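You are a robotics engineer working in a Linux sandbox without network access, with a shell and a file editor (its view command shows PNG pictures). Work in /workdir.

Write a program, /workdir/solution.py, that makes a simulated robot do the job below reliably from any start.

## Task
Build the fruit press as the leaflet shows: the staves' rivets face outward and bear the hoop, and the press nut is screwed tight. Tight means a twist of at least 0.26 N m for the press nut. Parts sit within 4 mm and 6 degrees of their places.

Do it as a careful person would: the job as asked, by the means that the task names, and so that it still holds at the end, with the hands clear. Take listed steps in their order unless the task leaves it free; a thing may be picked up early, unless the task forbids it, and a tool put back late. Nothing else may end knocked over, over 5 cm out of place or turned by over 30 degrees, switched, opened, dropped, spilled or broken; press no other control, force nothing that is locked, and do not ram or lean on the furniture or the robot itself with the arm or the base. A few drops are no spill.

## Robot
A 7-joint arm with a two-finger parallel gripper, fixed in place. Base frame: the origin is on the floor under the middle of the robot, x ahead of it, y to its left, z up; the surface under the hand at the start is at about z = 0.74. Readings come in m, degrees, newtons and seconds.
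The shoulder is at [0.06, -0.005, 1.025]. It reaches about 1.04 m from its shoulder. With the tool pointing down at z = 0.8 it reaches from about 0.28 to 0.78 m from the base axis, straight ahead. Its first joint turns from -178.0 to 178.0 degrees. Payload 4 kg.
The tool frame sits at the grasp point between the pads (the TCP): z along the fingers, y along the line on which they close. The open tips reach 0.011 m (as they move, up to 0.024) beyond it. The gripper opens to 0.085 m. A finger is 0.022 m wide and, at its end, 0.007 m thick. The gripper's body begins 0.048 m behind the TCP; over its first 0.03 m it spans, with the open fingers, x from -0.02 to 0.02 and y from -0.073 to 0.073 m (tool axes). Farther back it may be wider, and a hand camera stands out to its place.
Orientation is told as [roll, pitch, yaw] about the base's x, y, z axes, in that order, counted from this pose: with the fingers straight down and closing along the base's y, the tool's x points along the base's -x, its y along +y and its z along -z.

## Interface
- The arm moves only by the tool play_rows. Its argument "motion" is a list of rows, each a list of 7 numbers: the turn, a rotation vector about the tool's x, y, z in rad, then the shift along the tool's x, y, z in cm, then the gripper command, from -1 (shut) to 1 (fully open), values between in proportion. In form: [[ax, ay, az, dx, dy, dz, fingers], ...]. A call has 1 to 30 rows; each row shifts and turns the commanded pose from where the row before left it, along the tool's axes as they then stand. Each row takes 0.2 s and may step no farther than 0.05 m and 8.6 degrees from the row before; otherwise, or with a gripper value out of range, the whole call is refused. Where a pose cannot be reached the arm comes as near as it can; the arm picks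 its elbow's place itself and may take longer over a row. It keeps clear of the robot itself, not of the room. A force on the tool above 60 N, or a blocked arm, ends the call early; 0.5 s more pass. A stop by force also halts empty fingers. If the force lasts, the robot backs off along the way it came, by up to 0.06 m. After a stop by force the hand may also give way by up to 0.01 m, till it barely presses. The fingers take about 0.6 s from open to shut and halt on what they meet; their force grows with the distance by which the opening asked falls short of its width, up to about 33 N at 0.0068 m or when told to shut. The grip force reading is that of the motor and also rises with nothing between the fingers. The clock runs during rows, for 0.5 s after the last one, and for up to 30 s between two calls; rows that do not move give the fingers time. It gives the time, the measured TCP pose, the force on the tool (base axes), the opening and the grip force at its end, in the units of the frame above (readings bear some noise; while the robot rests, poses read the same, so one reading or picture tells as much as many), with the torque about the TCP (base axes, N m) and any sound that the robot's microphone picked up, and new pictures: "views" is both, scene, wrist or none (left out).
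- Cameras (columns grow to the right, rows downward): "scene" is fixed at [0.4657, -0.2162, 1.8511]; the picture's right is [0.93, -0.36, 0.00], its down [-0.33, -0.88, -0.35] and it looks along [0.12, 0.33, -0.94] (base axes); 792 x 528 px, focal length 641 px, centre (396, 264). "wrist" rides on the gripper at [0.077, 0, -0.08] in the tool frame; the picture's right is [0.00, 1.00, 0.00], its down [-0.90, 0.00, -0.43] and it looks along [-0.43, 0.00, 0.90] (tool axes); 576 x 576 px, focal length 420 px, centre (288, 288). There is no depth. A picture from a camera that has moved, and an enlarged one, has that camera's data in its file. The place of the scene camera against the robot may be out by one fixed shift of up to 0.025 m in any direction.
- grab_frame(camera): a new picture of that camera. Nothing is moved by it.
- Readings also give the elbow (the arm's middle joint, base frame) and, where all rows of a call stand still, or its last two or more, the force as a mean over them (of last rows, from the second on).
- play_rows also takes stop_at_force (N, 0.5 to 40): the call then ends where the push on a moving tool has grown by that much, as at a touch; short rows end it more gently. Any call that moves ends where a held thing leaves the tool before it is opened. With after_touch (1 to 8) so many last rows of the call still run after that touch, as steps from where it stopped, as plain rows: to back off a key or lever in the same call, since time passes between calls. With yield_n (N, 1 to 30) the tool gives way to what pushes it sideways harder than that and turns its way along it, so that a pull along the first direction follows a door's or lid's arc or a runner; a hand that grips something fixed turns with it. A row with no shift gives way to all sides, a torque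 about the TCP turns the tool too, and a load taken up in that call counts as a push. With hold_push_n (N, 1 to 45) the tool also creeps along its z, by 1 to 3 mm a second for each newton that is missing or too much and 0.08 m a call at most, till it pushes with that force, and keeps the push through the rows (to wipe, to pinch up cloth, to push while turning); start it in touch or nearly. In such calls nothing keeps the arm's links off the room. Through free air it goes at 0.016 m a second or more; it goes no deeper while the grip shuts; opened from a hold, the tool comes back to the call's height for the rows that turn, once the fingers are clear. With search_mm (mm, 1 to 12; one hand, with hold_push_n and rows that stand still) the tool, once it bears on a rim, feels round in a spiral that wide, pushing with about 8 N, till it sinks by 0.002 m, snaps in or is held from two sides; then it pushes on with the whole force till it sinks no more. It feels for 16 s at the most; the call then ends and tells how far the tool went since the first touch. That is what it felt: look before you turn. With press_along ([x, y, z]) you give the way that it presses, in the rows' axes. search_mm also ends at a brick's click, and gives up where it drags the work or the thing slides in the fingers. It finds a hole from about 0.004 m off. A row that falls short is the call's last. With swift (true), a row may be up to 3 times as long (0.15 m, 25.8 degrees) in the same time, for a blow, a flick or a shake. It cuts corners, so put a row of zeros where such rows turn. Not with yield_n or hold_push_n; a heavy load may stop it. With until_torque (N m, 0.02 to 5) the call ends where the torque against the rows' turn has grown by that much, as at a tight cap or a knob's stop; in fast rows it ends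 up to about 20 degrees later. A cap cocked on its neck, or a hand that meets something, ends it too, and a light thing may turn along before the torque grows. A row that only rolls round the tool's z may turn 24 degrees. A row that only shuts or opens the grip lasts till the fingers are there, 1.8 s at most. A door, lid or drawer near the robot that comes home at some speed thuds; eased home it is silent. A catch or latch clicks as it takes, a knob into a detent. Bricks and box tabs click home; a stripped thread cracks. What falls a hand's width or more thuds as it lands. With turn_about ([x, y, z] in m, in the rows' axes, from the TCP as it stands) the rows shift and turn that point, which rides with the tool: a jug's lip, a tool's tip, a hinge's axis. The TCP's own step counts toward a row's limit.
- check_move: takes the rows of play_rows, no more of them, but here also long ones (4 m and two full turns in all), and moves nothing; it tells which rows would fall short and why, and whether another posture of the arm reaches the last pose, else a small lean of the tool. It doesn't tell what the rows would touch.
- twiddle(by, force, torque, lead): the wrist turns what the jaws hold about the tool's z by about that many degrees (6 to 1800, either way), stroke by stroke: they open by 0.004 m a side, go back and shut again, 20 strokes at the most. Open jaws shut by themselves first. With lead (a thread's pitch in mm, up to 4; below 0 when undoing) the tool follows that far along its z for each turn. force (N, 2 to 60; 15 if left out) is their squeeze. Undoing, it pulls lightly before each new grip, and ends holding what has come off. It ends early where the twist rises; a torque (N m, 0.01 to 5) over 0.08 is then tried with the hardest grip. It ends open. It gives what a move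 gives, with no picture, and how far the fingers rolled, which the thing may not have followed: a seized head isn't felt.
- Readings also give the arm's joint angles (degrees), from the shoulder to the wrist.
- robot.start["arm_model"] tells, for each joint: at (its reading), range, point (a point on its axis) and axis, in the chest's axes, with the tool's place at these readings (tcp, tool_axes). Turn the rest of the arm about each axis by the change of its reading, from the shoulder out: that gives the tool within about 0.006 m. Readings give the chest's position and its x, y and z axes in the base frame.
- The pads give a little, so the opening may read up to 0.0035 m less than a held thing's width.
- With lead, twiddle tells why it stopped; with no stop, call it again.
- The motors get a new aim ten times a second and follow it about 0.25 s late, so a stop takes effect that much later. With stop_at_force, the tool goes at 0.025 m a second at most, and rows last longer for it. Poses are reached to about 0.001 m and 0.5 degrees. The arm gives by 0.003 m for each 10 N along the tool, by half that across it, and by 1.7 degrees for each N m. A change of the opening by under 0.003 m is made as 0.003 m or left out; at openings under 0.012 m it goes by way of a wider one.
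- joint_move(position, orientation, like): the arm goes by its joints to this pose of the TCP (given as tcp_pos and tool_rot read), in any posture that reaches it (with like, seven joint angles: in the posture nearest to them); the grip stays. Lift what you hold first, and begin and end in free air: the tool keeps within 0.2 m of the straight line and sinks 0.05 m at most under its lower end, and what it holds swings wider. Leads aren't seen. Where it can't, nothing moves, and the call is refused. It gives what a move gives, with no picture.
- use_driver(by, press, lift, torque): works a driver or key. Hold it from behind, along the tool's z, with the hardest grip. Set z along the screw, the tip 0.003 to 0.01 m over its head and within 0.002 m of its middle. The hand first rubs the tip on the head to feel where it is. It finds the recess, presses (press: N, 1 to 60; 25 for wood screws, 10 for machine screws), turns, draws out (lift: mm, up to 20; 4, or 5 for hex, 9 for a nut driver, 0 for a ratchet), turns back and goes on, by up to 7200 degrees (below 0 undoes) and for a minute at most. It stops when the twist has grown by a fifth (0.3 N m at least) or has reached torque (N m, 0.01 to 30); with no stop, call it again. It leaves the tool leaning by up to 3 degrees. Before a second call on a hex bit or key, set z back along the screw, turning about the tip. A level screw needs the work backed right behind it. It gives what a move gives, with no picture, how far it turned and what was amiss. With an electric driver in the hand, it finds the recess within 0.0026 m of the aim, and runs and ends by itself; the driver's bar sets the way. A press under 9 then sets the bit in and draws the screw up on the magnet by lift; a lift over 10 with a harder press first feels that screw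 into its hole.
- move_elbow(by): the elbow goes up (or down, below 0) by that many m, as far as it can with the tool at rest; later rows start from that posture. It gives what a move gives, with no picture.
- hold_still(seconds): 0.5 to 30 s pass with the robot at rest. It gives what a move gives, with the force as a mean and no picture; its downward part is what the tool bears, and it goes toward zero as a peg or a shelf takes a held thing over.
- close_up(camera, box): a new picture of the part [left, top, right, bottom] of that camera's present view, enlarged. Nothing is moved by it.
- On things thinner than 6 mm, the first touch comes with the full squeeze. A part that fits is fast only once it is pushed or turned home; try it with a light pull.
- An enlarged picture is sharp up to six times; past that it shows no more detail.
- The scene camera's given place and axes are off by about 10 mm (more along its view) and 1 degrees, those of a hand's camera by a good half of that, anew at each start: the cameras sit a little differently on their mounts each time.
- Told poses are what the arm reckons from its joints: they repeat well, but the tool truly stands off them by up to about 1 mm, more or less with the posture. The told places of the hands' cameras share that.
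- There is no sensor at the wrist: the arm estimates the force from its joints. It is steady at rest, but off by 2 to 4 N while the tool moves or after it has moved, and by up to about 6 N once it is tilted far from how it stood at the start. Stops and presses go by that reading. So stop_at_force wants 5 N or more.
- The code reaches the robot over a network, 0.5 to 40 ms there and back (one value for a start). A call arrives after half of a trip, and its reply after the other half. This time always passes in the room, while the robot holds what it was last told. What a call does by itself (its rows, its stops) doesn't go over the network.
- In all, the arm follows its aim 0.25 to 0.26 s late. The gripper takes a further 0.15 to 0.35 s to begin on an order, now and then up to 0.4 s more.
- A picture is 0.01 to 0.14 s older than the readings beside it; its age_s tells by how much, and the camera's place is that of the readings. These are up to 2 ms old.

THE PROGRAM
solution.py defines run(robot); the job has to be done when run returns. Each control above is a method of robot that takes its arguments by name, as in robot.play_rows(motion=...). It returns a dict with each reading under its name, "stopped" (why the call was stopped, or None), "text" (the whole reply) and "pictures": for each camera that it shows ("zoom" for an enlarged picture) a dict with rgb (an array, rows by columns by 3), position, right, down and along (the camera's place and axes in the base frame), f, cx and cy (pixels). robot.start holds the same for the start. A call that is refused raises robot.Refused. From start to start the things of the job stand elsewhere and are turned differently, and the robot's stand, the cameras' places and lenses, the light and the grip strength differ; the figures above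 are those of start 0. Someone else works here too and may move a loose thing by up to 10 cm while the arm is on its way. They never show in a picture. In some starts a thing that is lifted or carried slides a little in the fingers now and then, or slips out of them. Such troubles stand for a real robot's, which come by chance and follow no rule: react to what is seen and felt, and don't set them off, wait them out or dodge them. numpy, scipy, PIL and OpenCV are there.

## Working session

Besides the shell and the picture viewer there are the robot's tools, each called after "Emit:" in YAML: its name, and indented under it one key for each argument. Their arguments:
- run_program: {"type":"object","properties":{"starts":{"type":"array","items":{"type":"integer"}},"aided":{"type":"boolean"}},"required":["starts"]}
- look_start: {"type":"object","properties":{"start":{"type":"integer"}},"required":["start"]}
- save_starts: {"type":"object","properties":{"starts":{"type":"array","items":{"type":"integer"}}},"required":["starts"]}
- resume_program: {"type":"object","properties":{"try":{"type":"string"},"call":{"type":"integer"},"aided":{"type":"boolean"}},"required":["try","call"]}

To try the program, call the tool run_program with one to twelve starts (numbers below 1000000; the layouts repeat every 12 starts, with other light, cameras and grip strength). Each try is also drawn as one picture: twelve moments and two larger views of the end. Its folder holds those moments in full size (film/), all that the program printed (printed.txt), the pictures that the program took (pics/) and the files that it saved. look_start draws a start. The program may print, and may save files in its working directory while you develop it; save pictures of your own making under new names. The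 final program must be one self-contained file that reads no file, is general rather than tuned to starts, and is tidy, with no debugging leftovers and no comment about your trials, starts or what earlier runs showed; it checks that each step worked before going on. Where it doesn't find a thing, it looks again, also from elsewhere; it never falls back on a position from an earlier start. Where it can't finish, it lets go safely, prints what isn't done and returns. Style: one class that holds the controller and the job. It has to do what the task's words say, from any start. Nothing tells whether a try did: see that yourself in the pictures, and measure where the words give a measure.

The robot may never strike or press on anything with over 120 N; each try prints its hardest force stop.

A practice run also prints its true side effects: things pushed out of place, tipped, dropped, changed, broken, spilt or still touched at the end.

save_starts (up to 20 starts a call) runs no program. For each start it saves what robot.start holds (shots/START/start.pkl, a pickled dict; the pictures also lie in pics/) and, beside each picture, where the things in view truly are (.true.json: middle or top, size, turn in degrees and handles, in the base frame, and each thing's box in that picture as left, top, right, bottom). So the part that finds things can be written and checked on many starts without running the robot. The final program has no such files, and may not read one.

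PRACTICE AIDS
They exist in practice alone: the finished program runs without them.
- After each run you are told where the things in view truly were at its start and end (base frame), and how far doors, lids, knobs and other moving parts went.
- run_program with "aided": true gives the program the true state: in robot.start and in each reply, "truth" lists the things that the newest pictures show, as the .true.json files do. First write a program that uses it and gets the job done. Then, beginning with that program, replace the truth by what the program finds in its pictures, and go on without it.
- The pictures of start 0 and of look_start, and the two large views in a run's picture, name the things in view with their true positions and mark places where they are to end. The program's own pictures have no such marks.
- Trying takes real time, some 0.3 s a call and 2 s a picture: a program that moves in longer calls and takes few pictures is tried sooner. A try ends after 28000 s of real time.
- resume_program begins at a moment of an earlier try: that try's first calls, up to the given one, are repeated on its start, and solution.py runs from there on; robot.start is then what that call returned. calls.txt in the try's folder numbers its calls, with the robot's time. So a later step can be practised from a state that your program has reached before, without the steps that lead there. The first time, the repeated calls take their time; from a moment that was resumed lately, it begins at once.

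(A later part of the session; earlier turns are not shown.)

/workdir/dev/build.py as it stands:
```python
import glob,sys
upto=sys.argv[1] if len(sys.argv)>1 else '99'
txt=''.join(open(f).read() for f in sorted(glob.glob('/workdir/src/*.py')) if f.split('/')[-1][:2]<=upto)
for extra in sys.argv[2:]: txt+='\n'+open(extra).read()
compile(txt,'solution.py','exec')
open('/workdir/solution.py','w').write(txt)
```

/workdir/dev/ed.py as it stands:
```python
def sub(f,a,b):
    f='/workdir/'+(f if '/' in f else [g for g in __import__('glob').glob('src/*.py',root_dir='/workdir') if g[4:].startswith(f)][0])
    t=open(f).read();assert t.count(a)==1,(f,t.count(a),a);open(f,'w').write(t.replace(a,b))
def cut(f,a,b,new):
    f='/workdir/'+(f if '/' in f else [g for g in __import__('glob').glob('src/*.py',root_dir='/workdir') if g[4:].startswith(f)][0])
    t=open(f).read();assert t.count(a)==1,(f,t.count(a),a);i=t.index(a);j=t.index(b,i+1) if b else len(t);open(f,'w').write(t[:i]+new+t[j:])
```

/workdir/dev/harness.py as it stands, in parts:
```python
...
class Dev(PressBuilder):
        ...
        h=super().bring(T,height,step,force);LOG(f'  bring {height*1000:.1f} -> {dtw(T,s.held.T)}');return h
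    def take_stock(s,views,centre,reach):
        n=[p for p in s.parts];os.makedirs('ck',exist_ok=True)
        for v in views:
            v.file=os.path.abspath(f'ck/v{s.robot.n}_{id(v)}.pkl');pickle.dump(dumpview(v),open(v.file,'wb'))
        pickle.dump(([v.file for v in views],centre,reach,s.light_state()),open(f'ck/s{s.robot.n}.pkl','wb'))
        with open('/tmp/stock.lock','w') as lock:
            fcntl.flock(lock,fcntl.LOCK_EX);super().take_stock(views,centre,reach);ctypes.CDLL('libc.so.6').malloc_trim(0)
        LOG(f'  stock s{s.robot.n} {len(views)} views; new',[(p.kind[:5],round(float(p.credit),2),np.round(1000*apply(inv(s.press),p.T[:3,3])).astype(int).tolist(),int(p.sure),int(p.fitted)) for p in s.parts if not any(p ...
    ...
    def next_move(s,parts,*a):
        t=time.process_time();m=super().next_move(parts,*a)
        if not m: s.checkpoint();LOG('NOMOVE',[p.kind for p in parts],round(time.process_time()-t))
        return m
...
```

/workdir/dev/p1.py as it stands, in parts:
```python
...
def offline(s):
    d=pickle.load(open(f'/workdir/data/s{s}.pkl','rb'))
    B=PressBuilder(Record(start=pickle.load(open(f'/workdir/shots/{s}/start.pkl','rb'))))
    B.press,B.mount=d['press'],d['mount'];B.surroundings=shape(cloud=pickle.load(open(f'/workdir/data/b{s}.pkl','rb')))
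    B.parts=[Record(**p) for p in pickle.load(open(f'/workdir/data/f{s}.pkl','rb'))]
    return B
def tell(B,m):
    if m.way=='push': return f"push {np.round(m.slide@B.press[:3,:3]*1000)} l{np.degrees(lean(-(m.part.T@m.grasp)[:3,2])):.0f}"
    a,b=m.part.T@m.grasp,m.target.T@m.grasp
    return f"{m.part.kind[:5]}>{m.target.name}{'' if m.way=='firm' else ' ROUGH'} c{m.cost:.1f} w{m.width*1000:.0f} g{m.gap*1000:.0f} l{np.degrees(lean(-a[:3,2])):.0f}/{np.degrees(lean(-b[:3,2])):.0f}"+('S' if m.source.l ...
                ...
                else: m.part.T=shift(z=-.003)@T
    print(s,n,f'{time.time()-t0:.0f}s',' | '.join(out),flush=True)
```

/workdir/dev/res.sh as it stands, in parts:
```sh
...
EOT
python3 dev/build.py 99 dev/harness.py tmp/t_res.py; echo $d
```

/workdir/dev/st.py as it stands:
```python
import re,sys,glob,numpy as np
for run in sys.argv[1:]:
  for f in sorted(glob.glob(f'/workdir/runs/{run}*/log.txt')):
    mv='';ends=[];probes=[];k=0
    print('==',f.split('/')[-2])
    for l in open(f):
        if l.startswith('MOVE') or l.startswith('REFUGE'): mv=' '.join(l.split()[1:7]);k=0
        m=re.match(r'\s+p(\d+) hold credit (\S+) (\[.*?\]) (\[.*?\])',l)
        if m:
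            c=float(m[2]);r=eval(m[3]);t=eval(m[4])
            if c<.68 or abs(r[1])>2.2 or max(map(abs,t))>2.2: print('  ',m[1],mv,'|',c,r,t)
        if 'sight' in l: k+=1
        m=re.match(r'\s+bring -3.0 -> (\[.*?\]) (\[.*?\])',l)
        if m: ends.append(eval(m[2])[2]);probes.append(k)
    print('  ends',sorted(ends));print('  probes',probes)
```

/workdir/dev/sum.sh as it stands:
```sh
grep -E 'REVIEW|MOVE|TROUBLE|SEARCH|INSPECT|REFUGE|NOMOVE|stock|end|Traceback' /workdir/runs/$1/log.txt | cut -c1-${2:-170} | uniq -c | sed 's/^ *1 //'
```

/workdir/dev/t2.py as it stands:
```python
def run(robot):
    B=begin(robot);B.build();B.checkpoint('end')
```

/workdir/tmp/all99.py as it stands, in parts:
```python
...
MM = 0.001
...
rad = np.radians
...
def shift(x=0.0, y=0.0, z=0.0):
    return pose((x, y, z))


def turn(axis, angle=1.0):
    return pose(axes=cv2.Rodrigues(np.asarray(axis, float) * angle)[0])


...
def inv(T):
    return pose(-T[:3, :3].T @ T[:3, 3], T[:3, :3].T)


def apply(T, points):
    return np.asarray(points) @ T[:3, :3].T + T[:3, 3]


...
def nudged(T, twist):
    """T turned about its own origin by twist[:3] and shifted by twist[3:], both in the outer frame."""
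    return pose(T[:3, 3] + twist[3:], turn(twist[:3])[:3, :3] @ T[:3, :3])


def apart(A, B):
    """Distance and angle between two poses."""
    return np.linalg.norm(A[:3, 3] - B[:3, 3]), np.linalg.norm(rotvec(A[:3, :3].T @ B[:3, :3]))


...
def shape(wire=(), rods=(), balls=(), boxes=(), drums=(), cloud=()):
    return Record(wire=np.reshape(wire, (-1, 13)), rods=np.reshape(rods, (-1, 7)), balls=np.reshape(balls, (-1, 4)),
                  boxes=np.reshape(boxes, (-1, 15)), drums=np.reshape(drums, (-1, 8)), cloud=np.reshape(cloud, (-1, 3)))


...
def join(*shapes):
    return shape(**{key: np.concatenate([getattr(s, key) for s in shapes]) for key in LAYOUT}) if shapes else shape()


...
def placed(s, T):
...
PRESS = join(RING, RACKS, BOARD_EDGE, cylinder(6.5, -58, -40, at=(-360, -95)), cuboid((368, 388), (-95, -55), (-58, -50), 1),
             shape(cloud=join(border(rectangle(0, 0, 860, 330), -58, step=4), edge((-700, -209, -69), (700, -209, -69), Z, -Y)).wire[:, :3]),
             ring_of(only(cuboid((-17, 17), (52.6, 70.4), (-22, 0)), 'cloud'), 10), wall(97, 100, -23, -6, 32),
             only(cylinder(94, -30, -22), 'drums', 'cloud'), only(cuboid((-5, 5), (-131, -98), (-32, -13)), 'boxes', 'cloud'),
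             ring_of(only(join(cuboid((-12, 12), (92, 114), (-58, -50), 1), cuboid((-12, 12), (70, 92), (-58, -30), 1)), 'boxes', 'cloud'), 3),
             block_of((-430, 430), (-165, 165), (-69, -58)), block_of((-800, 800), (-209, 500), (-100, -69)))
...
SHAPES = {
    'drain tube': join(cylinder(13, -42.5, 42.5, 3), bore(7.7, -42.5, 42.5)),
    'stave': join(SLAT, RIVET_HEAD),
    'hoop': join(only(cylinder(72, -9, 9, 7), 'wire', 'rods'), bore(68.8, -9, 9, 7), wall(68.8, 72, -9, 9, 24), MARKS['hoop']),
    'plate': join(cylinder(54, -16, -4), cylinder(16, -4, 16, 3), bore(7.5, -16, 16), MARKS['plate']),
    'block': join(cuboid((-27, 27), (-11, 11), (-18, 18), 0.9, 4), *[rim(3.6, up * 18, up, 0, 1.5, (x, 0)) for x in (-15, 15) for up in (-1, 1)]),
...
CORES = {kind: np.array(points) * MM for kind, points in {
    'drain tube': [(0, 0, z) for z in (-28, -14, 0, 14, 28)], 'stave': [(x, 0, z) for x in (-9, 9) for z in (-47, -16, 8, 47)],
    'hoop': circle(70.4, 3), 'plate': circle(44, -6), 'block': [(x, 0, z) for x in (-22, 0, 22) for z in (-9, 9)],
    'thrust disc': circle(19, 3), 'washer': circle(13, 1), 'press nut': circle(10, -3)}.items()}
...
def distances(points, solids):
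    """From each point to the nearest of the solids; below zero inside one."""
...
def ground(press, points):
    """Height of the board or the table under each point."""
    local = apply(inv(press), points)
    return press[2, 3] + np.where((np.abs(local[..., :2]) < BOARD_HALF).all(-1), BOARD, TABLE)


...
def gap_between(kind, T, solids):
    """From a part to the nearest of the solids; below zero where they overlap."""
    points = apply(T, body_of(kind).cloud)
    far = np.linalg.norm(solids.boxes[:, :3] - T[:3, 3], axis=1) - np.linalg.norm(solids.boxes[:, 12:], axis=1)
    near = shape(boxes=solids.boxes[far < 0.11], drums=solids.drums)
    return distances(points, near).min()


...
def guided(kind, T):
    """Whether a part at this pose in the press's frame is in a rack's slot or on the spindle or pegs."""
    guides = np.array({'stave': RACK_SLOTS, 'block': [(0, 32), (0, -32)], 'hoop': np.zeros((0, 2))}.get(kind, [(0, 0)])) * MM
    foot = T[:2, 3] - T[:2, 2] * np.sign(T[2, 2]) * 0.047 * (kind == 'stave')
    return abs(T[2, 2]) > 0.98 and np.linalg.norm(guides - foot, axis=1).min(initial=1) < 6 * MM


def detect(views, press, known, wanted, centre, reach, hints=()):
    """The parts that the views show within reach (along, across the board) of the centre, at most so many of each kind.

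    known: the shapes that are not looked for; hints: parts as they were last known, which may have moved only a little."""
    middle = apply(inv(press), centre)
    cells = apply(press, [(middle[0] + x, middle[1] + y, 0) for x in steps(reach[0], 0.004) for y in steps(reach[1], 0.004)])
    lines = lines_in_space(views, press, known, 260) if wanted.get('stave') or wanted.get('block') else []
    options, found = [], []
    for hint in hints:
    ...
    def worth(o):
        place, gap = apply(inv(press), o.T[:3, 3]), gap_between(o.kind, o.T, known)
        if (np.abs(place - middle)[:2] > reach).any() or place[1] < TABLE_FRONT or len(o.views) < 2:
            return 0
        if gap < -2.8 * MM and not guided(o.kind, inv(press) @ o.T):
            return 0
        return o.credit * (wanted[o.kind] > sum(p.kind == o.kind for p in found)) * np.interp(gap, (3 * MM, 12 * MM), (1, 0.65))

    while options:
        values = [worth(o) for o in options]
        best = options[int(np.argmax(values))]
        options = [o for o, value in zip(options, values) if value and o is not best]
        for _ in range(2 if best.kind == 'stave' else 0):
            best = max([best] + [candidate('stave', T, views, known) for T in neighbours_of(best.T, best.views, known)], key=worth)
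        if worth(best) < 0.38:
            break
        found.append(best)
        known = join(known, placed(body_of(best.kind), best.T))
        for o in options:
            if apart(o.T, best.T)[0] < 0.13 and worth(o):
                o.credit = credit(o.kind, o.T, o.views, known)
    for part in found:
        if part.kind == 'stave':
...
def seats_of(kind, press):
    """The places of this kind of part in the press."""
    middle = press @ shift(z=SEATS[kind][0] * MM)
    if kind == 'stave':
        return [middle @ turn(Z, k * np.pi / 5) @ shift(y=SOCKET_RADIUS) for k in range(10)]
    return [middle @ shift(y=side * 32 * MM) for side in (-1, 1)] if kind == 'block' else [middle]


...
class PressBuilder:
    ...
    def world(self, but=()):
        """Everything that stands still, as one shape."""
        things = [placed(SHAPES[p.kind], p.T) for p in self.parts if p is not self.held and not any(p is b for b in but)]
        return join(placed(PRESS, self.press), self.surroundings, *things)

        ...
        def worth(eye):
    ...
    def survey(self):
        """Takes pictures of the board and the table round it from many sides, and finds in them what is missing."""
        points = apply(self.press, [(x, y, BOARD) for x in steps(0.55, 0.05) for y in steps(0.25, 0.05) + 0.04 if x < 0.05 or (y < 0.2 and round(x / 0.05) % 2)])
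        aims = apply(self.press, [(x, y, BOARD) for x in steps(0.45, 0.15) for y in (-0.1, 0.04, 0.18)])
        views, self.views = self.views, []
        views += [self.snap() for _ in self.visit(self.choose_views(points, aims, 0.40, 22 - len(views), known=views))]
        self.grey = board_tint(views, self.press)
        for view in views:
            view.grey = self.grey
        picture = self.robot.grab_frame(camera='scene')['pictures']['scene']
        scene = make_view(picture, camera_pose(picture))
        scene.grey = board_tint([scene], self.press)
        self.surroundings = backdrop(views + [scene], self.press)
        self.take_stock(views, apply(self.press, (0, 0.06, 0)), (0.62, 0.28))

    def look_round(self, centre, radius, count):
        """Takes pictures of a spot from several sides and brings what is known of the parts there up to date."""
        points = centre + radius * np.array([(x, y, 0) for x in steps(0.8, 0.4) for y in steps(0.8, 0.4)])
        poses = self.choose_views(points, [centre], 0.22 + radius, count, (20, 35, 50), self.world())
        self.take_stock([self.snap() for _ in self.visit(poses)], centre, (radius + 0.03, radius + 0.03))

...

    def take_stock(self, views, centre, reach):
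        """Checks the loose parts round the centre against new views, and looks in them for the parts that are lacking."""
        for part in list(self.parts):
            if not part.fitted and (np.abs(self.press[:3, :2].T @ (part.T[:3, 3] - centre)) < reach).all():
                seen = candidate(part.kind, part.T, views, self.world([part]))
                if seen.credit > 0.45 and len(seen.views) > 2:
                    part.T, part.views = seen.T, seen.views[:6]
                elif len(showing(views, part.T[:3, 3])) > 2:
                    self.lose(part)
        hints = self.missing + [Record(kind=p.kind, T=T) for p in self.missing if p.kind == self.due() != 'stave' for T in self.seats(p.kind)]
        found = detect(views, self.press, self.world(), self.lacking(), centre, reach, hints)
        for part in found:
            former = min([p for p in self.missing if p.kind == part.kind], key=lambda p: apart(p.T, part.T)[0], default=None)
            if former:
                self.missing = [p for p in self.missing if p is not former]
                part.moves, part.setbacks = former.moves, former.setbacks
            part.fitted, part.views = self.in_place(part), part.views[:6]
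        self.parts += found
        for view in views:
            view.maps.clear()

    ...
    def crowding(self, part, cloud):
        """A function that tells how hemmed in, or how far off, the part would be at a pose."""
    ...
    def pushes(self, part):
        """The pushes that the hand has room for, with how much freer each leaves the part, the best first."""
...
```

View /workdir/tmp/pv.png

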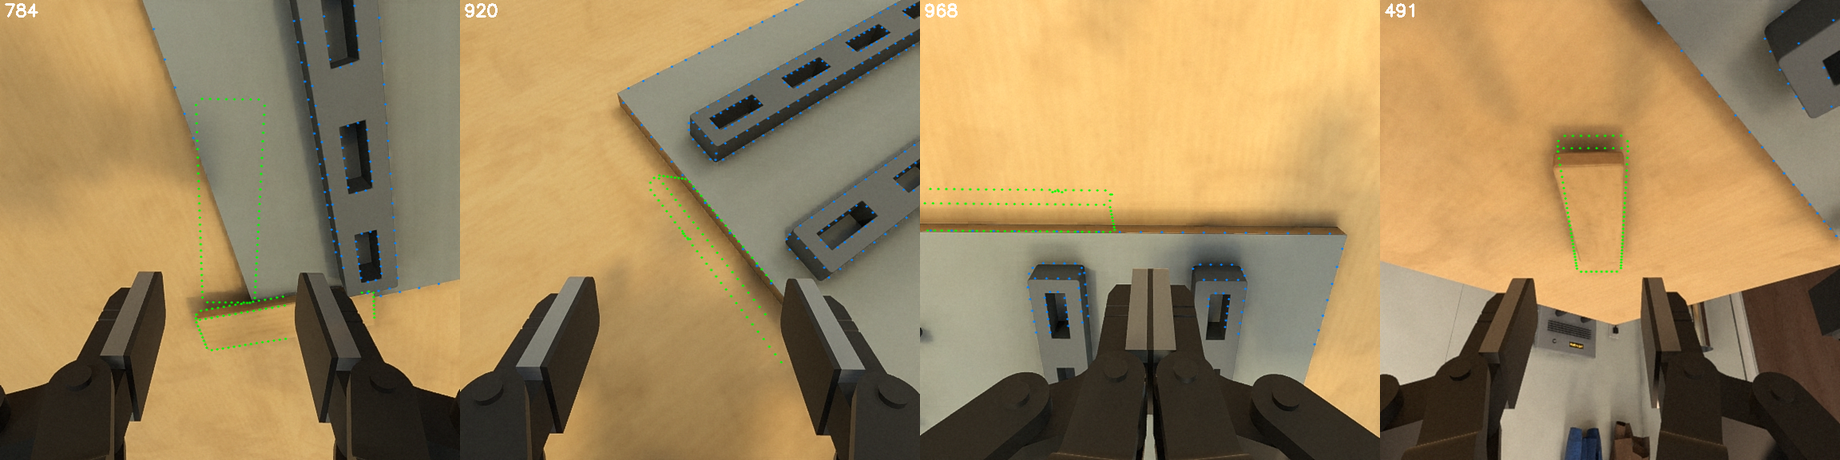

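```bash
cd /workdir/dev; cat > e4.py <<'EOF'
from ed import *
sub('36','''def detect(views, press, known, wanted, centre, reach, hints=()):''','''def detect(views, press, known, wanted, centre, reach, hints=(), least_credit=0.38):''')
sub('36',"if worth(best) < 0.38:","if worth(best) < least_credit:")
sub('36',"""        if gap < -2.8 * MM and not guided(o.kind, inv(press) @ o.T):
            return 0
""","""        if gap < -2.8 * MM and not guided(o.kind, inv(press) @ o.T):
            return 0
        if o.kind in ('stave', 'block') and distances(apply(o.T, CORES[o.kind]), known).mean() < -MM:
            return 0
""")
sub('50',"def take_stock(self, views, centre, reach):","def take_stock(self, views, centre, reach, least_credit):")
sub('50',"centre, reach, hints)","centre, reach, hints, least_credit)")
sub('50',"(0.62, 0.28))","(0.62, 0.28), 0.38)")
sub('50',"(radius + 0.03, radius + 0.03))","(radius + 0.03, radius + 0.03), 0.48)")
sub('dev/harness.py',"def take_stock(s,views,centre,reach):","def take_stock(s,views,centre,reach,least):")
sub('dev/harness.py',"super().take_stock(views,centre,reach)","super().take_stock(views,centre,reach,least)")
EOF
python3 e4.py
cat > mc.py <<'EOF'
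from p1 import *
from scipy.optimize import linprog
def heights(B,pts,top):
    W=placed(PRESS,B.press);h=ground(B.press,pts);near=shape(boxes=W.boxes[np.linalg.norm(W.boxes[:,:2]-pts[0,:2],axis=1)-np.linalg.norm(W.boxes[:,12:],axis=1)<.15][:-2],drums=W.drums)
    for z in B.press[2,3]+np.array([-50,-42,-40])*MM:
        if z<top: h=np.where(distances(np.c_[pts[:,:2],np.full(len(pts),z-MM)],near)<0,z,h)
    return h
def settle(B,kind,T,top=9):
    for _ in range(3):
        pts=apply(T,SHAPES[kind].cloud);h=heights(B,pts,top);d=pts-T[:3,3]
        r=linprog([1,0,0],A_ub=-np.c_[np.ones(len(d)),d[:,0],d[:,1]],b_ub=pts[:,2]-h,bounds=[(None,None),(-.25,.25),(-.25,.25)])
        z,a,b=r.x;T=nudged(T,np.array([b,-a,0,0,0,z]))
    return T
def ok(B,kind,T): return gap_between(kind,T,placed(PRESS,B.press))>-1.6*MM
seed0,seed1=map(int,sys.argv[1:3]);kinds=sys.argv[3:] or ['stave']
for seed in range(seed0,seed1):
    rng=np.random.default_rng(seed);s=seed%12;B=offline(s);kind=kinds[seed%len(kinds)].replace('_',' ')
    part=[p for p in B.parts if p.kind==kind][0];B.parts=[part]
    mk=lambda k,T:Record(**{**vars(part),'kind':k,'T':T,'fitted':True,'sure':True})
    if kind!='drain tube': B.parts+=[mk('drain tube',seats_of('drain tube',B.press)[0])]+[mk('stave',T) for T in seats_of('stave',B.press)[(kind=='stave'):]]
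    while True:
        u,v=rng.uniform(-.54,.0),rng.uniform(-.17,.2)
        R={'stave':[turn(X,np.pi/2),turn(X,-np.pi/2)]*4+[turn(Y,np.pi/2)],'block':[np.eye(4),turn(X,np.pi/2),turn(Y,np.pi/2)],'drain tube':[turn(X,np.pi/2)]}[kind];R=R[rng.integers(len(R))]
        a=rng.uniform(0,6.3) if rng.random()<.5 else rng.integers(4)*np.pi/2+rng.normal(0,.1)
        T=settle(B,kind,B.press@shift(u,v,-.05)@turn(Z,a)@R)
        if ok(B,kind,T) and np.hypot(*T[:2,3])<.86 and np.hypot(u,v)>.085 and apart(T,B.press@turn(Z,a)@R)[1]<rad(38) and distances(apply(T,SHAPES[kind].cloud),placed(PRESS,B.press)).min()<1e-3:
            cr=B.crowding(part,B.world([part]).cloud)(T)
            if cr>.25 or rng.random()<.1: break
    part.T=T;part.sure=kind!='stave' or T[2,1]>-.5;part.views=[];out=[];t0=time.time();done=False
    head=f"{seed} L{s} {kind[:5]} ({u*1000:.0f},{v*1000:.0f}) r{np.hypot(*T[:2,3]):.2f} ax{(B.press[:3,:3].T@T[:3,2]).round(2)} f{T[2,1]:.2f}:"
    for step in range(9):
        part.moves=step;m=B.next_move([part]) or next(B.pushes(part),None)
        if not m: break
        out.append(tell(B,m).replace('stave>',''))
        if m.way!='push': done=True;break
        T=nudged(m.after,np.r_[0,0,rng.normal(0,.06),rng.normal(0,.003,2),0]);top=apply(part.T,SHAPES[kind].cloud)[:,2].max()-.006
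        part.T=next((P for P in (settle(B,kind,T,top),settle(B,kind,m.after,top)) if ok(B,kind,P)),m.after)
    print('' if done else 'FAIL',head,' | '.join(out),f'{time.time()-t0:.0f}s',flush=True)
EOF
export OMP_NUM_THREADS=1 OPENBLAS_NUM_THREADS=1; timeout 200 python3 mc.py 0 14; cd ..; python3 dev/build.py 99 dev/harness.py dev/t2.py; rm -rf runs/022*/ck runs/023_start{28,30,34}/ck; cd dev; (nohup nice python3 mc.py 14 330 > ../tmp/mc1 2>&1 &)
```

```text
 0 L0 stave (-212,100) r0.64 ax[ 0.06  1.   -0.  ] f1.00: flat c1.8 w30 g7 l0/0 6s
 1 L1 stave (-264,182) r0.76 ax[ 0.09 -0.98  0.15] f0.99: rack c3.0 w30 g7 l22/60 2s
 2 L2 stave (-439,-150) r0.64 ax[ 0.82 -0.53  0.22] f-0.98: rack c2.6 w30 g7 l17/60 3s
 3 L3 stave (-370,160) r0.77 ax[0.98 0.16 0.08] f-1.00: flat ROUGH c3.2 w44 g7 l20/20 8s
 4 L4 stave (-337,127) r0.76 ax[ 0.71 -0.68  0.19] f-0.21: press c2.8 w9 g7 l50/30 0s
 5 L5 stave (-105,129) r0.75 ax[ 0.33 -0.94 -0.  ] f1.00: flat c1.9 w30 g7 l0/0 3s
 6 L6 stave (-428,144) r0.79 ax[ 0.69 -0.68  0.27] f-0.96: rack c2.5 w30 g7 l29/45 2s
 7 L7 stave (-202,162) r0.80 ax[-0.95 -0.28  0.15] f-0.91: flat ROUGH c3.8 w42 g7 l35/35 4s
 8 L8 stave (-363,195) r0.74 ax[-0.97  0.23  0.08] f-1.00: flat c1.6 w30 g7 l19/19 4s
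 9 L9 stave (-46,148) r0.74 ax[ 0.38  0.93 -0.  ] f1.00: flat c1.9 w30 g7 l15/15 3s
 10 L10 stave (-24,-93) r0.54 ax[ 0.09 -0.99  0.08] f-1.00: push [-9. 12. -0.] l0 | push [13. -7. -0.] l0 | push [-10.  12.  -0.] l0 | push [13. -7. -0.] l20 | push [-9. 12. -0.] l0 | push [ 17. -12.  -0.] l20 | push [ 29. -15.  -0.] l0 | push [-69. -29.   0.] l0 | rack c3.6 w30 g7 l26/60S 152s
 11 L11 stave (-471,15) r0.71 ax[-0.8   0.6  -0.06] f-1.00: flat c1.1 w30 g7 l12/19 4s
 12 L0 stave (-405,180) r0.72 ax[ 0.81  0.58 -0.11] f0.98: flat c2.4 w30 g7 l12/15 3s
 13 L1 stave (-73,146) r0.75 ax[ 0.47 -0.88  0.  ] f1.00: flat c2.2 w30 g7 l15/15 3s
```

Emit:
run_program:
  starts: [36,47,29,32,33]
  aided: true

```text
start 36: the program ran to its end; ended at 1934 s after 1277 calls; force stops 0; side effects: none; picture: runs/024_start36/film.png
truly, at the start (base frame, m): press stave middle [0.38, 0.145, 0.755], turned 70.0 degrees; press stave middle [0.533, 0.336, 0.769], turned 134.0 degrees; press stave middle [0.453, 0.526, 0.752], turned 63.0 degrees; press stave middle [0.256, 0.338, 0.763], turned 43.0 degrees; press stave middle [0.635, 0.329, 0.757], turned -139.0 degrees; press stave middle [0.472, 0.445, 0.772], turned 147.0 degrees; press stave middle [0.307, 0.501, 0.795], turned -160.0 degrees; press stave middle [0.26, 0.408, 0.756], turned 89.0 degrees; press stave middle [0.287, 0.238, 0.752], turned -101.0 degrees; press stave middle [0.465, 0.469, 0.757], turned 51.0 degrees; pressing block middle [0.351, 0.363, 0.769], turned -37.0 degrees; pressing block middle [0.4, 0.216, 0.769], turned -45.0 degrees; drain tube middle [0.612, 0.409, 0.782], turned 68.0 degrees; press hoop middle [0.815, 0.045, 0.76], turned -45.0 degrees; pressing plate middle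 [0.659, -0.058, 0.767], turned -59.0 degrees; thrust disc middle [0.868, -0.286, 0.746], turned -64.0 degrees
truly, at the end (base frame, m): press stave middle [0.624, 0.098, 0.842], turned 27.0 degrees; press stave middle [0.652, 0.126, 0.842], turned 63.0 degrees; press stave middle [0.537, 0.185, 0.842], turned -117.0 degrees; press stave middle [0.658, 0.166, 0.842], turned 99.0 degrees; press stave middle [0.565, 0.214, 0.842], turned -153.0 degrees; press stave middle [0.53, 0.145, 0.842], turned -81.0 degrees; press stave middle [0.549, 0.11, 0.842], turned -45.0 degrees; press stave middle [0.585, 0.092, 0.842], turned -8.0 degrees; press stave middle [0.64, 0.201, 0.842], turned 135.0 degrees; press stave middle [0.604, 0.22, 0.842], turned 171.0 degrees; pressing block middle [0.572, 0.133, 0.902], turned -44.0 degrees; pressing block middle [0.618, 0.179, 0.902], turned -44.0 degrees; drain tube middle [0.595, 0.156, 0.829], turned -98.0 degrees; press hoop middle [0.594, 0.157, 0.88], turned -45.0 degrees; pressing plate middle [0.595, 0.156, 0.888], turned -44.0 degrees; thrust disc middle [0.595, 0.156, 0.926], turned 48.0 degrees
Setback: the stave is not where it was
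The press is built and its nut is tight.

start 47: the program ran to its end; ended at 1812 s after 1239 calls; force stops 0; side effects: none; picture: runs/024_start47/film.png
truly, at the start (base frame, m): press stave middle [0.388, 0.622, 0.795], turned 25.0 degrees; press stave middle [0.148, 0.524, 0.757], turned 59.0 degrees; press stave middle [0.286, 0.711, 0.751], turned 115.0 degrees; press stave middle [0.562, 0.459, 0.795], turned 116.0 degrees; press stave middle [0.385, 0.558, 0.757], turned -161.0 degrees; press stave middle [0.324, 0.695, 0.795], turned 55.0 degrees; press stave middle [0.174, 0.369, 0.757], turned 48.0 degrees; press stave middle [0.461, 0.532, 0.751], turned -177.0 degrees; press stave middle [0.119, 0.734, 0.795], turned -26.0 degrees; pressing block middle [0.043, 0.436, 0.751], turned 115.0 degrees; pressing block middle [-0.008, 0.581, 0.769], turned -113.0 degrees; drain tube middle [0.345, 0.615, 0.793], turned -106.0 degrees; press hoop middle [0.603, 0.257, 0.76], turned -45.0 degrees; pressing plate middle [0.429, 0.165, 0.767], turned -126.0 degrees; thrust disc middle [0.474, 0.061, 0.757], turned 44.0 degrees; brass washer middle [0.596, 0.047, 0.76], turned -45.0 degrees
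truly, at the end (base frame, m): press stave middle [0.353, 0.425, 0.842], turned -153.0 degrees; press stave middle [0.372, 0.304, 0.842], turned -9.0 degrees; press stave middle [0.392, 0.432, 0.842], turned 171.0 degrees; press stave middle [0.336, 0.323, 0.842], turned -45.0 degrees; press stave middle [0.447, 0.378, 0.842], turned 99.0 degrees; press stave middle [0.319, 0.358, 0.842], turned -82.0 degrees; press stave middle [0.411, 0.31, 0.842], turned 27.0 degrees; press stave middle [0.44, 0.338, 0.842], turned 63.0 degrees; press stave middle [0.428, 0.414, 0.842], turned 135.0 degrees; press stave middle [0.325, 0.397, 0.842], turned -117.0 degrees; pressing block middle [0.405, 0.391, 0.902], turned -45.0 degrees; pressing block middle [0.36, 0.346, 0.902], turned -45.0 degrees; drain tube middle [0.383, 0.368, 0.829], turned 28.0 degrees; press hoop middle [0.384, 0.367, 0.88], turned 135.0 degrees; pressing plate middle [0.382, 0.368, 0.888], turned 135.0 degrees; thrust disc middle [0.383, 0.367, 0.926], turned -8.0 degrees
The press is built and its nut is tight.

start 29: the program ran to its end; ended at 2680 s after 1655 calls; force stops 0; side effects: none; picture: runs/024_start29/film.png
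truly, at the start (base frame, m): press stave middle [0.697, -0.043, 0.757], turned -87.0 degrees; press stave middle [0.631, -0.131, 0.757], turned 118.0 degrees; press stave middle [0.72, -0.297, 0.757], turned -58.0 degrees; press stave middle [0.807, -0.25, 0.754], turned -164.0 degrees; press stave middle [0.792, 0.03, 0.748], turned 41.0 degrees; press stave middle [0.755, -0.143, 0.766], turned 151.0 degrees; press stave middle [0.807, -0.114, 0.772], turned 174.0 degrees; press stave middle [0.853, -0.292, 0.752], turned 159.0 degrees; press stave middle [0.742, -0.022, 0.806], turned -11.0 degrees; press stave middle [0.56, -0.095, 0.757], turned 89.0 degrees; pressing block middle [0.588, -0.052, 0.769], turned 134.0 degrees; pressing block middle [0.647, 0.023, 0.769], turned 57.0 degrees; drain tube middle [0.481, -0.066, 0.782], turned -32.0 degrees; press hoop middle [0.412, -0.573, 0.76], turned 65.0 degrees; pressing plate middle [0.279, -0.358, 0.767], turned -39.0 degrees; thrust disc middle [0.148, -0.407, 0.752], turned -174.0 degrees
truly, at the end (base frame, m): press stave middle [0.52, -0.375, 0.842], turned 9.0 degrees; press stave middle [0.445, -0.301, 0.842], turned -99.0 degrees; press stave middle [0.48, -0.369, 0.842], turned -27.0 degrees; press stave middle [0.464, -0.265, 0.842], turned -135.0 degrees; press stave middle [0.555, -0.357, 0.842], turned 45.0 degrees; press stave middle [0.499, -0.247, 0.842], turned -171.0 degrees; press stave middle [0.451, -0.341, 0.842], turned -63.0 degrees; press stave middle [0.567, -0.282, 0.842], turned 117.0 degrees; press stave middle [0.539, -0.254, 0.842], turned 153.0 degrees; press stave middle [0.573, -0.322, 0.842], turned 80.0 degrees; pressing block middle [0.488, -0.288, 0.902],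 turned -137.0 degrees; pressing block middle [0.531, -0.335, 0.902], turned 43.0 degrees; press hoop middle [0.508, -0.311, 0.88], turned -135.0 degrees; pressing plate middle [0.509, -0.311, 0.888], turned -137.0 degrees; thrust disc middle [0.51, -0.312, 0.926], turned -4.0 degrees; brass washer middle [0.509, -0.312, 0.933], turned 90.0 degrees
Setback: the stave is not where it was
Setback: the stave has slipped out of the fingers
Setback: the fingers did not close on the stave as they should
Setback: the plate has slipped out of the fingers
The press is built and its nut is tight.

start 32: the program ran to its end; ended at 1968 s after 1313 calls; force stops 0; side effects: none; picture: runs/024_start32/film.png
truly, at the start (base frame, m): press stave middle [0.486, 0.576, 0.746], turned 92.0 degrees; press stave middle [0.347, 0.656, 0.795], turned 7.0 degrees; press stave middle [0.197, 0.564, 0.795], turned 75.0 degrees; press stave middle [0.219, 0.3, 0.755], turned -166.0 degrees; press stave middle [0.473, 0.471, 0.757], turned -125.0 degrees; press stave middle [0.133, 0.496, 0.795], turned 101.0 degrees; press stave middle [0.177, 0.514, 0.795], turned -109.0 degrees; press stave middle [0.145, 0.352, 0.795], turned -51.0 degrees; press stave middle [0.534, 0.485, 0.753], turned -147.0 degrees; press stave middle [0.433, 0.613, 0.748], turned 85.0 degrees; pressing block middle [0.254, 0.241, 0.767], turned -79.0 degrees; pressing block middle [0.415, 0.079, 0.765], turned 175.0 degrees; drain tube middle [0.284, 0.633, 0.782], turned 164.0 degrees; press hoop middle [0.745, 0.115, 0.76], turned -45.0 degrees; pressing plate middle [0.601, 0.035, 0.767], turned -45.0 degrees; thrust disc middle [0.826, -0.192, 0.746], turned 51.0 degrees
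truly, at the end (base frame, m): press stave middle [0.588, 0.236, 0.842], turned 99.0 degrees; press stave middle [0.581, 0.197, 0.842], turned 63.0 degrees; press stave middle [0.46, 0.216, 0.842], turned -81.0 degrees; press stave middle [0.553, 0.169, 0.842], turned 27.0 degrees; press stave middle [0.478, 0.181, 0.842], turned -45.0 degrees; press stave middle [0.534, 0.29, 0.842], turned 171.0 degrees; press stave middle [0.569, 0.272, 0.842], turned 135.0 degrees; press stave middle [0.513, 0.162, 0.842], turned -9.0 degrees; press stave middle [0.494, 0.284, 0.842], turned -153.0 degrees; press stave middle [0.466, 0.256, 0.842], turned -117.0 degrees; pressing block middle [0.501, 0.203, 0.902], turned 135.0 degrees; pressing block middle [0.547, 0.249, 0.902], turned -45.0 degrees; drain tube middle [0.524, 0.227, 0.829], turned -87.0 degrees; press hoop middle [0.524, 0.226, 0.88], turned 135.0 degrees; pressing plate middle [0.524, 0.226, 0.888], turned -45.0 degrees; thrust disc middle [0.524, 0.227, 0.926], turned 95.0 degrees
Setback: the stave does not go in
Setback: the stave is not where it was
Setback: the block is not where it was
The press is built and its nut is tight.

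start 33: the program ran to its end; ended at 2257 s after 1516 calls; force stops 0; side effects: none; picture: runs/024_start33/film.png
truly, at the start (base frame, m): press stave middle [0.299, 0.459, 0.758], turned -156.0 degrees; press stave middle [0.3, 0.588, 0.757], turned -134.0 degrees; press stave middle [0.177, 0.563, 0.766], turned 112.0 degrees; press stave middle [0.409, 0.406, 0.774], turned -99.0 degrees; press stave middle [0.304, 0.292, 0.757], turned 43.0 degrees; press stave middle [0.229, 0.382, 0.755], turned 134.0 degrees; press stave middle [0.593, 0.434, 0.758], turned -158.0 degrees; press stave middle [0.201, 0.399, 0.752], turned -48.0 degrees; press stave middle [0.318, 0.711, 0.754], turned 64.0 degrees; press stave middle [0.3, 0.47, 0.769], turned 127.0 degrees; pressing block middle [0.16, 0.573, 0.758], turned 58.0 degrees; pressing block middle [0.533, 0.535, 0.766], turned -122.0 degrees; drain tube middle [0.186, 0.532, 0.793], turned -137.0 degrees; press hoop middle [0.745, 0.186, 0.76], turned -45.0 degrees; pressing plate middle [0.601, 0.106, 0.767], turned -45.0 degrees; thrust disc middle [0.614, -0.048, 0.753], turned -36.0 degrees
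truly, at the end (base frame, m): press stave middle [0.478, 0.251, 0.842], turned -45.0 degrees; press stave middle [0.46, 0.287, 0.842], turned -81.0 degrees; press stave middle [0.553, 0.239, 0.842], turned 27.0 degrees; press stave middle [0.466, 0.326, 0.842], turned -117.0 degrees; press stave middle [0.534, 0.361, 0.842], turned 171.0 degrees; press stave middle [0.587, 0.307, 0.842], turned 99.0 degrees; press stave middle [0.581, 0.267, 0.842], turned 63.0 degrees; press stave middle [0.569, 0.343, 0.842], turned 135.0 degrees; press stave middle [0.494, 0.354, 0.842], turned -153.0 degrees; press stave middle [0.513, 0.233, 0.842], turned -9.0 degrees; pressing block middle [0.501, 0.274, 0.902], turned -43.0 degrees; pressing block middle [0.545, 0.32, 0.902], turned 137.0 degrees; drain tube middle [0.523, 0.298, 0.829], turned -138.0 degrees; press hoop middle [0.523, 0.296, 0.88], turned -45.0 degrees; pressing plate middle [0.523, 0.297, 0.888], turned -43.0 degrees; thrust disc middle [0.523, 0.298, 0.926], turned 159.0 degrees
Setback: the fingers did not close on the stave as they should
Setback: the stave has slipped out of the fingers
Setback: the block has slipped out of the fingers
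The press is built and its nut is tight.
```

```bash
cd /workdir; cp -r src tmp/src_bak5; wc -l tmp/mc1; grep -c push tmp/mc1; grep -E 'FAIL|Error|(push.*){3}' tmp/mc1 | cut -c1-330; echo; grep -E 'ROUGH c[0-9.]+ w[5-7]|w7 ' tmp/mc1 | cut -c1-200; pgrep -f mc.py
```

```text
316 tmp/mc1
30
 235 L7 stave (-243,195) r0.84 ax[-0.98 -0.18  0.  ] f1.00: push [25. 21.  0.] l20 | push [21.  1. -0.] l40 | push [ 18. -11.  -0.] l40 | flat ROUGH c5.7 w64 g7 l20/20 27s

 19 L7 stave (-313,173) r0.83 ax[-0.91 -0.36  0.2 ] f-0.97: flat ROUGH c4.4 w54 g7 l35/35 22s
 49 L1 stave (-344,49) r0.64 ax[ 1.    0.01 -0.  ] f1.00: flat c5.0 w7 g7 l0/0 4s
 91 L7 stave (-387,167) r0.84 ax[-0.85 -0.5   0.13] f0.97: push [-13.  -8.  -0.] l40 | flat ROUGH c6.2 w52 g7 l50/50 21s
 235 L7 stave (-243,195) r0.84 ax[-0.98 -0.18  0.  ] f1.00: push [25. 21.  0.] l20 | push [21.  1. -0.] l40 | push [ 18. -11.  -0.] l40 | flat ROUGH c5.7 w64 g7 l20/20 27s
 241 L1 stave (-166,-27) r0.56 ax[ 1.    0.07 -0.  ] f1.00: flat c5.0 w7 g7 l0/0 3s
 300 L0 stave (-178,37) r0.58 ax[-1.   -0.03  0.  ] f1.00: flat c5.1 w7 g7 l0/0 3s
```

```bash
cd /workdir; sh dev/sum.sh 024_start29 130 | sed 's/ firm//; s/sure //; s/\.[0-9]\([],]\)/\1/g' | cut -c1-110 | grep -v REVIEW
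```

```text
  stock s77 22 views; new [('block', 0.86, [-334, -139, -40], 1, 0), ('block', 0.82, [-239, -127, -40], 1, 0),
MOVE drain tube>press c1.7 w26 g7 l30/30 True to [0, 0, 20] from [-153, -193, -26]
MOVE stave>press c1.1 w30 g7 l15/15 True to [-58, -19, 33] from [-371, -41, -3]
MOVE stave>press c3.7 w30 g4 l23/60 True to [58, -19, 33] from [-350, 72, -40]
MOVE stave>rack c2.5 w30 g7 l25/60 False to [-161, 95, -3] from [-322, -56, -49]
INSPECT [ 0. -5. -5.  0.] [-161, 94, -3]
MOVE stave>press c1.2 w30 g7 l15/15 True to [36, 49, 33] from [-161, 94, -3]
MOVE stave>rack c2.7 w30 g7 l25/60 False to [-161, 95, -3] from [-188, -116, -49]
INSPECT [ 0. -5. -5.  0.] [-160, 95, -3]
MOVE stave>press c1.2 w30 g7 l15/15 True to [-36, 49, 33] from [-161, 94, -3]
MOVE stave>rack c3.9 w30 g4 l25/60 False to [-161, 95, -3] from [-212, -41, -49]
INSPECT [ 0. -5. -5.  0.] [-159, 94, -3]
MOVE stave>press c1.4 w9 g7 l15/15 True to [36, -49, 33] from [-160, 94, -3]
MOVE stave>flat c1.6 w30 g7 l10/11 False to [240, -20, -46] from [-159, 139, -49]
MOVE stave>rack c2.5 w30 g7 l26/60 False to [-161, 95, -3] from [239, -19, -49]
INSPECT [ 0. -5. -5.  0.] [-160, 95, -3]
MOVE stave>press c1.4 w9 g7 l15/15 True to [58, 19, 33] from [-161, 94, -3]
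MOVE stave>flat c2.4 w30 g7 l32/49 False to [240, -20, -46] from [-253, 167, -52]
TROUBLE 431 RuntimeError('the stave is not where it was')
SEARCH stave 0 [240, -20, -49]
  stock s449 6 views; new [('stave', 0.86, [239, -19, -49], 0, 0)] lacking {}
MOVE stave>rack c2.5 w30 g7 l25/60 False to [-161, 95, -3] from [239, -19, -49]
INSPECT [ 0. -5. -5.  0.] [-161, 95, -3]
MOVE stave>press c1.5 w9 g7 l15/15 True to [0, -61, 33] from [-161, 94, -3]
MOVE stave>flat c4.6 w30 g7 l50/41 False to [240, -20, -46] from [-441, -42, -58]
TROUBLE 514 RuntimeError('the stave has slipped out of the fingers')
SEARCH stave 0 [-443, -41, -46]
  stock s530 5 views; new [('stave', 0.67, [-442, -39, -58], 0, 0)] lacking {}
MOVE stave>flat c5.9 w7 g7 l39/0 True to [260, -40, -50] from [-292, 56, -44]
MOVE stave>rack c3.3 w30 g7 l30/60 True to [-161, 95, -3] from [260, -40, -53]
MOVE stave>press c1.6 w9 g7 l15/15 True to [-36, -49, 33] from [-160, 95, -3]
MOVE push [-1, -105, -0] l20 from [-441, -39, -58]
SEARCH stave 0 [-454, -138, -58]
  stock s633 6 views; new [('stave', 0.82, [-452, -60, -61], 0, 0)] lacking {}
MOVE push [-14, -104, -0] l20 from [-452, -59, -60]
SEARCH stave 0 [-466, -160, -60]
  stock s662 6 views; new [('stave', 0.77, [-453, -158, -61], 0, 0)] lacking {}
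MOVE stave>flat c1.6 w30 g7 l5/4 False to [240, -20, -46] from [-453, -157, -60]
MOVE stave>rack c2.5 w30 g7 l25/60 False to [-161, 95, -3] from [239, -20, -49]
INSPECT [ 0. -5. -5.  0.] [-161, 94, -3]
MOVE stave>press c1.5 w9 g7 l15/15 True to [0, 61, 33] from [-161, 94, -3]
MOVE stave>flat rough c6.2 w70 g7 l35/35 True to [320, -20, -46] from [-256, 228, -60]
TROUBLE 750 RuntimeError('the fingers did not close on the stave as they should')
SEARCH stave 0 [-256, 228, -60]
  stock s768 6 views; new [('stave', 0.77, [-268, 294, -65], 1, 0)] lacking {}
NOMOVE ['stave'] 10
MOVE push [50, -5, -0] l55 from [-267, 293, -65]
SEARCH stave 0 [-226, 301, -64]
  stock s796 6 views; new [('stave', 0, [-238, 308, -65], 1, 0)] lacking {}
NOMOVE ['stave'] 10
MOVE push [51, -0, -0] l55 from [-237, 308, -65]
SEARCH stave 0 [-193, 316, -64]
  stock s824 6 views; new [('stave', 0.72, [-201, 324, -65], 1, 0)] lacking {}
NOMOVE ['stave'] 10
MOVE push [50, 2, -0] l55 from [-201, 324, -64]
SEARCH stave 0 [-157, 335, -64]
  stock s852 6 views; new [('stave', 0.72, [-169, 342, -65], 1, 0)] lacking {}
NOMOVE ['stave'] 11
MOVE push [20, 1, -0] l40 from [-169, 341, -64]
SEARCH stave 0 [-156, 347, -64]
  stock s880 6 views; new [('stave', 0.74, [-160, 349, -65], 1, 0)] lacking {}
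NOMOVE ['stave'] 10
MOVE push [-83, -63, 0] l55 from [-159, 348, -65]
SEARCH stave 0 [-242, 289, -64]
  stock s909 6 views; new [('stave', 0.79, [-246, 302, -65], 1, 0)] lacking {}
NOMOVE ['stave'] 10
MOVE push [50, -5, -0] l55 from [-245, 301, -65]
SEARCH stave 0 [-200, 305, -64]
  stock s937 6 views; new [('stave', 0.77, [-210, 316, -65], 1, 0)] lacking {}
NOMOVE ['stave'] 9
MOVE push [33, -1, -0] l55 from [-210, 315, -65]
SEARCH stave 0 [-180, 318, -64]
  stock s965 6 views; new [('stave', 0.74, [-188, 324, -65], 1, 0)] lacking {}
NOMOVE ['stave'] 9
MOVE push [51, -2, -0] l55 from [-188, 324, -65]
SEARCH stave 0 [-141, 328, -64]
  stock s993 6 views; new [('stave', 0.71, [-154, 337, -65], 1, 0)] lacking {}
NOMOVE ['stave'] 9
MOVE push [21, -0, -0] l40 from [-153, 336, -64]
SEARCH stave 0 [-137, 340, -64]
  stock s1021 6 views; new [('stave', 0.71, [-143, 342, -65], 1, 0)] lacking {}
NOMOVE ['stave'] 10
MOVE push [-128, -71, 0] l55 from [-142, 342, -64]
SEARCH stave 0 [-252, 257, -64]
  stock s1050 6 views; new [('stave', 0.81, [-241, 260, -65], 1, 0)] lacking {}
MOVE push [142, -36, -0] l55 from [-241, 259, -65]
SEARCH stave 0 [-102, 221, -64]
  stock s1079 6 views; new [] lacking {'stave': 1}
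SEARCH stave 1 [-102, 221, -64]
  stock s1106 9 views; new [('stave', 0.79, [-184, 211, -65], 1, 0)] lacking {}
NOMOVE ['stave'] 10
MOVE push [104, 12, -0] l20 from [-184, 210, -65]
SEARCH stave 0 [-83, 225, -64]
  stock s1135 6 views; new [('stave', 0.77, [-88, 234, -65], 1, 0)] lacking {}
MOVE push [9, -31, -0] l20 from [-88, 234, -65]
SEARCH stave 0 [-85, 217, -64]
  stock s1163 6 views; new [('stave', 0, [-86, 219, -65], 1, 0)] lacking {}
MOVE push [18, -27, -0] l20 from [-86, 218, -65]
SEARCH stave 0 [-72, 206, -64]
  stock s1191 6 views; new [('stave', 0.77, [-87, 206, -65], 1, 0)] lacking {}
MOVE stave>rack c4.3 w30 g7 l30/60 True to [-161, 95, -3] from [-86, 206, -65]
MOVE stave>press c2.0 w9 g7 l30/30 True to [-58, 19, 33] from [-161, 94, -3]
MOVE hoop>press c1.2 w12 g7 l15/15 True to [0, 0, 70] from [254, 117, -49]
MOVE plate>press c1.2 w32 g7 l30/30 True to [0, 0, 79] from [195, -130, -41]
TROUBLE 1294 RuntimeError('the plate has slipped out of the fingers')
SEARCH plate 0 [105, -74, 127]
  stock s1312 6 views; new [('plate', 0.83, [142, -90, -42], 1, 0)] lacking {}
MOVE plate>press c1.2 w32 g7 l30/30 True to [0, 0, 79] from [142, -89, -41]
MOVE block>press c0.8 w54 g7 l15/15 True to [1, -32, 93] from [-238, -127, -39]
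MOVE block>press c0.8 w54 g7 l0/0 True to [-1, 31, 93] from [-333, -139, -39]
MOVE thrust disc>press c1.1 w58 g7 l1/15 True to [0, -0, 117] from [323, -187, -57]
MOVE washer>press c2.7 w36 g7 l0/0 True to [0, -0, 129] from [378, -75, -48]
MOVE press nut>press c0.8 w32 g7 l15/15 True to [0, 0, 152] from [461, 43, -54]
CHECKPOINT 1655 end clock 2679.8 real 3119 cpu 449 rss 558 {'play': 2158, 'hold': 273, 'grab': 180, 'clos': 4}
```

```bash
cd /workdir; for s in 32 33 36 47; do echo == $s; sh dev/sum.sh 024_start$s 130 | sed 's/ firm//; s/sure //; s/\.[0-9]\([],]\)/\1/g' | cut -c1-110 | grep -E -B1 -A2 'TROUBLE|push|rough|NOMOVE|REFUGE' | grep -v '^--'; done; python3 dev/st.py 024 | cut -c1-260
```

```text
== 32
MOVE stave>press c0.9 w30 g7 l15/15 True to [-58, 19, 33] from [-467, -88, -13]
TROUBLE 252 RuntimeError('the stave does not go in')
REFUGE rack [-329, 5, -3]
MOVE stave>press c0.9 w30 g7 l15/15 True to [-36, 49, 33] from [-329, 4, -3]
MOVE stave>press c1.0 w30 g7 l0/0 True to [36, -49, 33] from [-356, -174, -14]
MOVE stave>flat c1.7 w30 g7 l20/19 False to [-520, -60, -57] from [-274, 221, -60]
TROUBLE 597 RuntimeError('the stave is not where it was')
SEARCH stave 0 [-520, -60, -60]
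  stock s615 6 views; new [('stave', 0.63, [-520, -59, -61], 0, 0)] lacking {}
MOVE stave>press c1.6 w9 g7 l15/15 True to [36, 49, 33] from [-385, 4, -3]
MOVE stave>flat rough c3.0 w32 g7 l20/20 False to [-520, -60, -54] from [-338, 210, -57]
SEARCH stave 0 [-520, -60, -57]
  stock s745 6 views; new [('stave', 0.66, [-515, -61, -61], 0, 0)] lacking {}
MOVE stave>press c1.7 w9 g7 l15/15 True to [-58, -19, 33] from [-385, 4, -3]
MOVE push [-24, 22, 0] l20 from [-175, 188, -59]
SEARCH stave 0 [-198, 198, -64]
  stock s880 6 views; new [('stave', 0.65, [-190, 194, -65], 1, 0)] lacking {}
MOVE block>press c2.5 w22 g7 l34/30 True to [1, -32, 93] from [-201, -180, -42]
TROUBLE 999 RuntimeError('the block is not where it was')
SEARCH block 0 [-201, -180, -42]
  stock s1018 5 views; new [('block', 0.75, [-198, -177, -43], 1, 0)] lacking {}
== 33
MOVE stave>rack c2.3 w30 g7 l18/60 False to [-385, 95, -3] from [-280, -36, -36]
TROUBLE 116 RuntimeError('the fingers did not close on the stave as they should')
SEARCH stave 0 [-280, -36, -36]
  stock s134 6 views; new [('stave', 0.72, [-375, -31, -42], 0, 0)] lacking {}
MOVE stave>flat c1.4 w30 g7 l1/4 False to [-240, -80, -46] from [-299, -156, -53]
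TROUBLE 888 RuntimeError('the stave has slipped out of the fingers')
SEARCH stave 0 [-240, -80, -33]
  stock s906 6 views; new [('stave', 0.83, [-244, -81, -49], 0, 0)] lacking {}
MOVE stave>press c1.6 w9 g7 l15/15 True to [0, 61, 33] from [-328, 5, -3]
MOVE stave>flat rough c4.0 w46 g7 l20/20 False to [-240, -80, -37] from [-438, 147, -52]
SEARCH stave 0 [-240, -80, -40]
  stock s1031 6 views; new [('stave', 0.84, [-235, -70, -49], 0, 0)] lacking {}
MOVE block>press c2.4 w22 g7 l12/30 True to [2, -31, 93] from [-161, 175, -42]
TROUBLE 1169 RuntimeError('the block has slipped out of the fingers')
SEARCH block 0 [-156, 176, 104]
  stock s1187 6 views; new [('block', 0, [-208, 144, -47], 1, 0)] lacking {}
MOVE block>press c0.8 w54 g7 l15/15 True to [2, -31, 93] from [-452, -61, -50]
MOVE block>flat rough c2.5 w38 g7 l0/0 True to [200, -60, -43] from [-208, 143, -46]
SEARCH block 0 [200, -60, -46]
  stock s1246 6 views; new [('block', 0.79, [200, -60, -47], 1, 0)] lacking {}
== 36
MOVE stave>flat c1.9 w30 g7 l29/34 False to [-520, -20, -57] from [-144, -160, -50]
TROUBLE 563 RuntimeError('the stave is not where it was')
SEARCH stave 0 [-520, -20, -60]
  stock s581 6 views; new [('stave', 0.69, [-520, -20, -60], 0, 0)] lacking {}
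MOVE stave>press c1.8 w9 g7 l16/15 True to [-58, -19, 33] from [-386, 97, -3]
MOVE stave>flat rough c3.2 w46 g7 l20/20 False to [-520, -20, -51] from [-367, -113, -44]
SEARCH stave 0 [-520, -20, -54]
  stock s758 6 views; new [('stave', 0.61, [-522, -17, -54], 1, 0)] lacking {}
MOVE stave>press c1.8 w9 g7 l15/15 True to [36, 49, 33] from [-160, 94, -3]
MOVE push [-68, 30, -0] l20 from [-313, 129, -48]
SEARCH stave 0 [-380, 146, -49]
  stock s837 6 views; new [('stave', 0.72, [-371, 132, -49], 0, 0)] lacking {}
== 47
MOVE stave>press c1.5 w9 g7 l15/15 True to [-0, -61, 33] from [-274, 4, -3]
MOVE push [38, 141, -0] l40 from [-99, 4, -48]
SEARCH stave 0 [-56, 141, -53]
  stock s789 6 views; new [('stave', 0.69, [-52, 130, -53], 1, 0)] lacking {}
== 024_start29
   143 stave>press firm c3.7 w30 g4 l23/60 | 0.87 [-0.0, 4.0, -0.0] [2.3, 0.0, 3.1]
   288 stave>rack firm c3.9 w30 g4 l25/60 | 0.85 [-0.0, -0.8, -0.0] [-4.1, 0.0, 2.4]
   544 stave>flat firm c5.9 w7 g7 l39/0 | 0.7 [-0.0, 4.1, 0.0] [-0.6, -0.0, -0.6]
  ends []
  probes []
== 024_start32
  ends []
  probes []
== 024_start33
   448 stave>press firm c1.3 w30 g7 l0/0 | 0.79 [0.0, 0.1, 0.0] [0.2, -0.0, 4.0]
  ends []
  probes []
== 024_start36
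   451 stave>press firm c1.5 w9 g7 l15/15 | 0.67 [-0.0, 0.4, -0.0] [0.9, 0.0, 0.5]
  ends []
  probes []
== 024_start47
  ends []
  probes []
```

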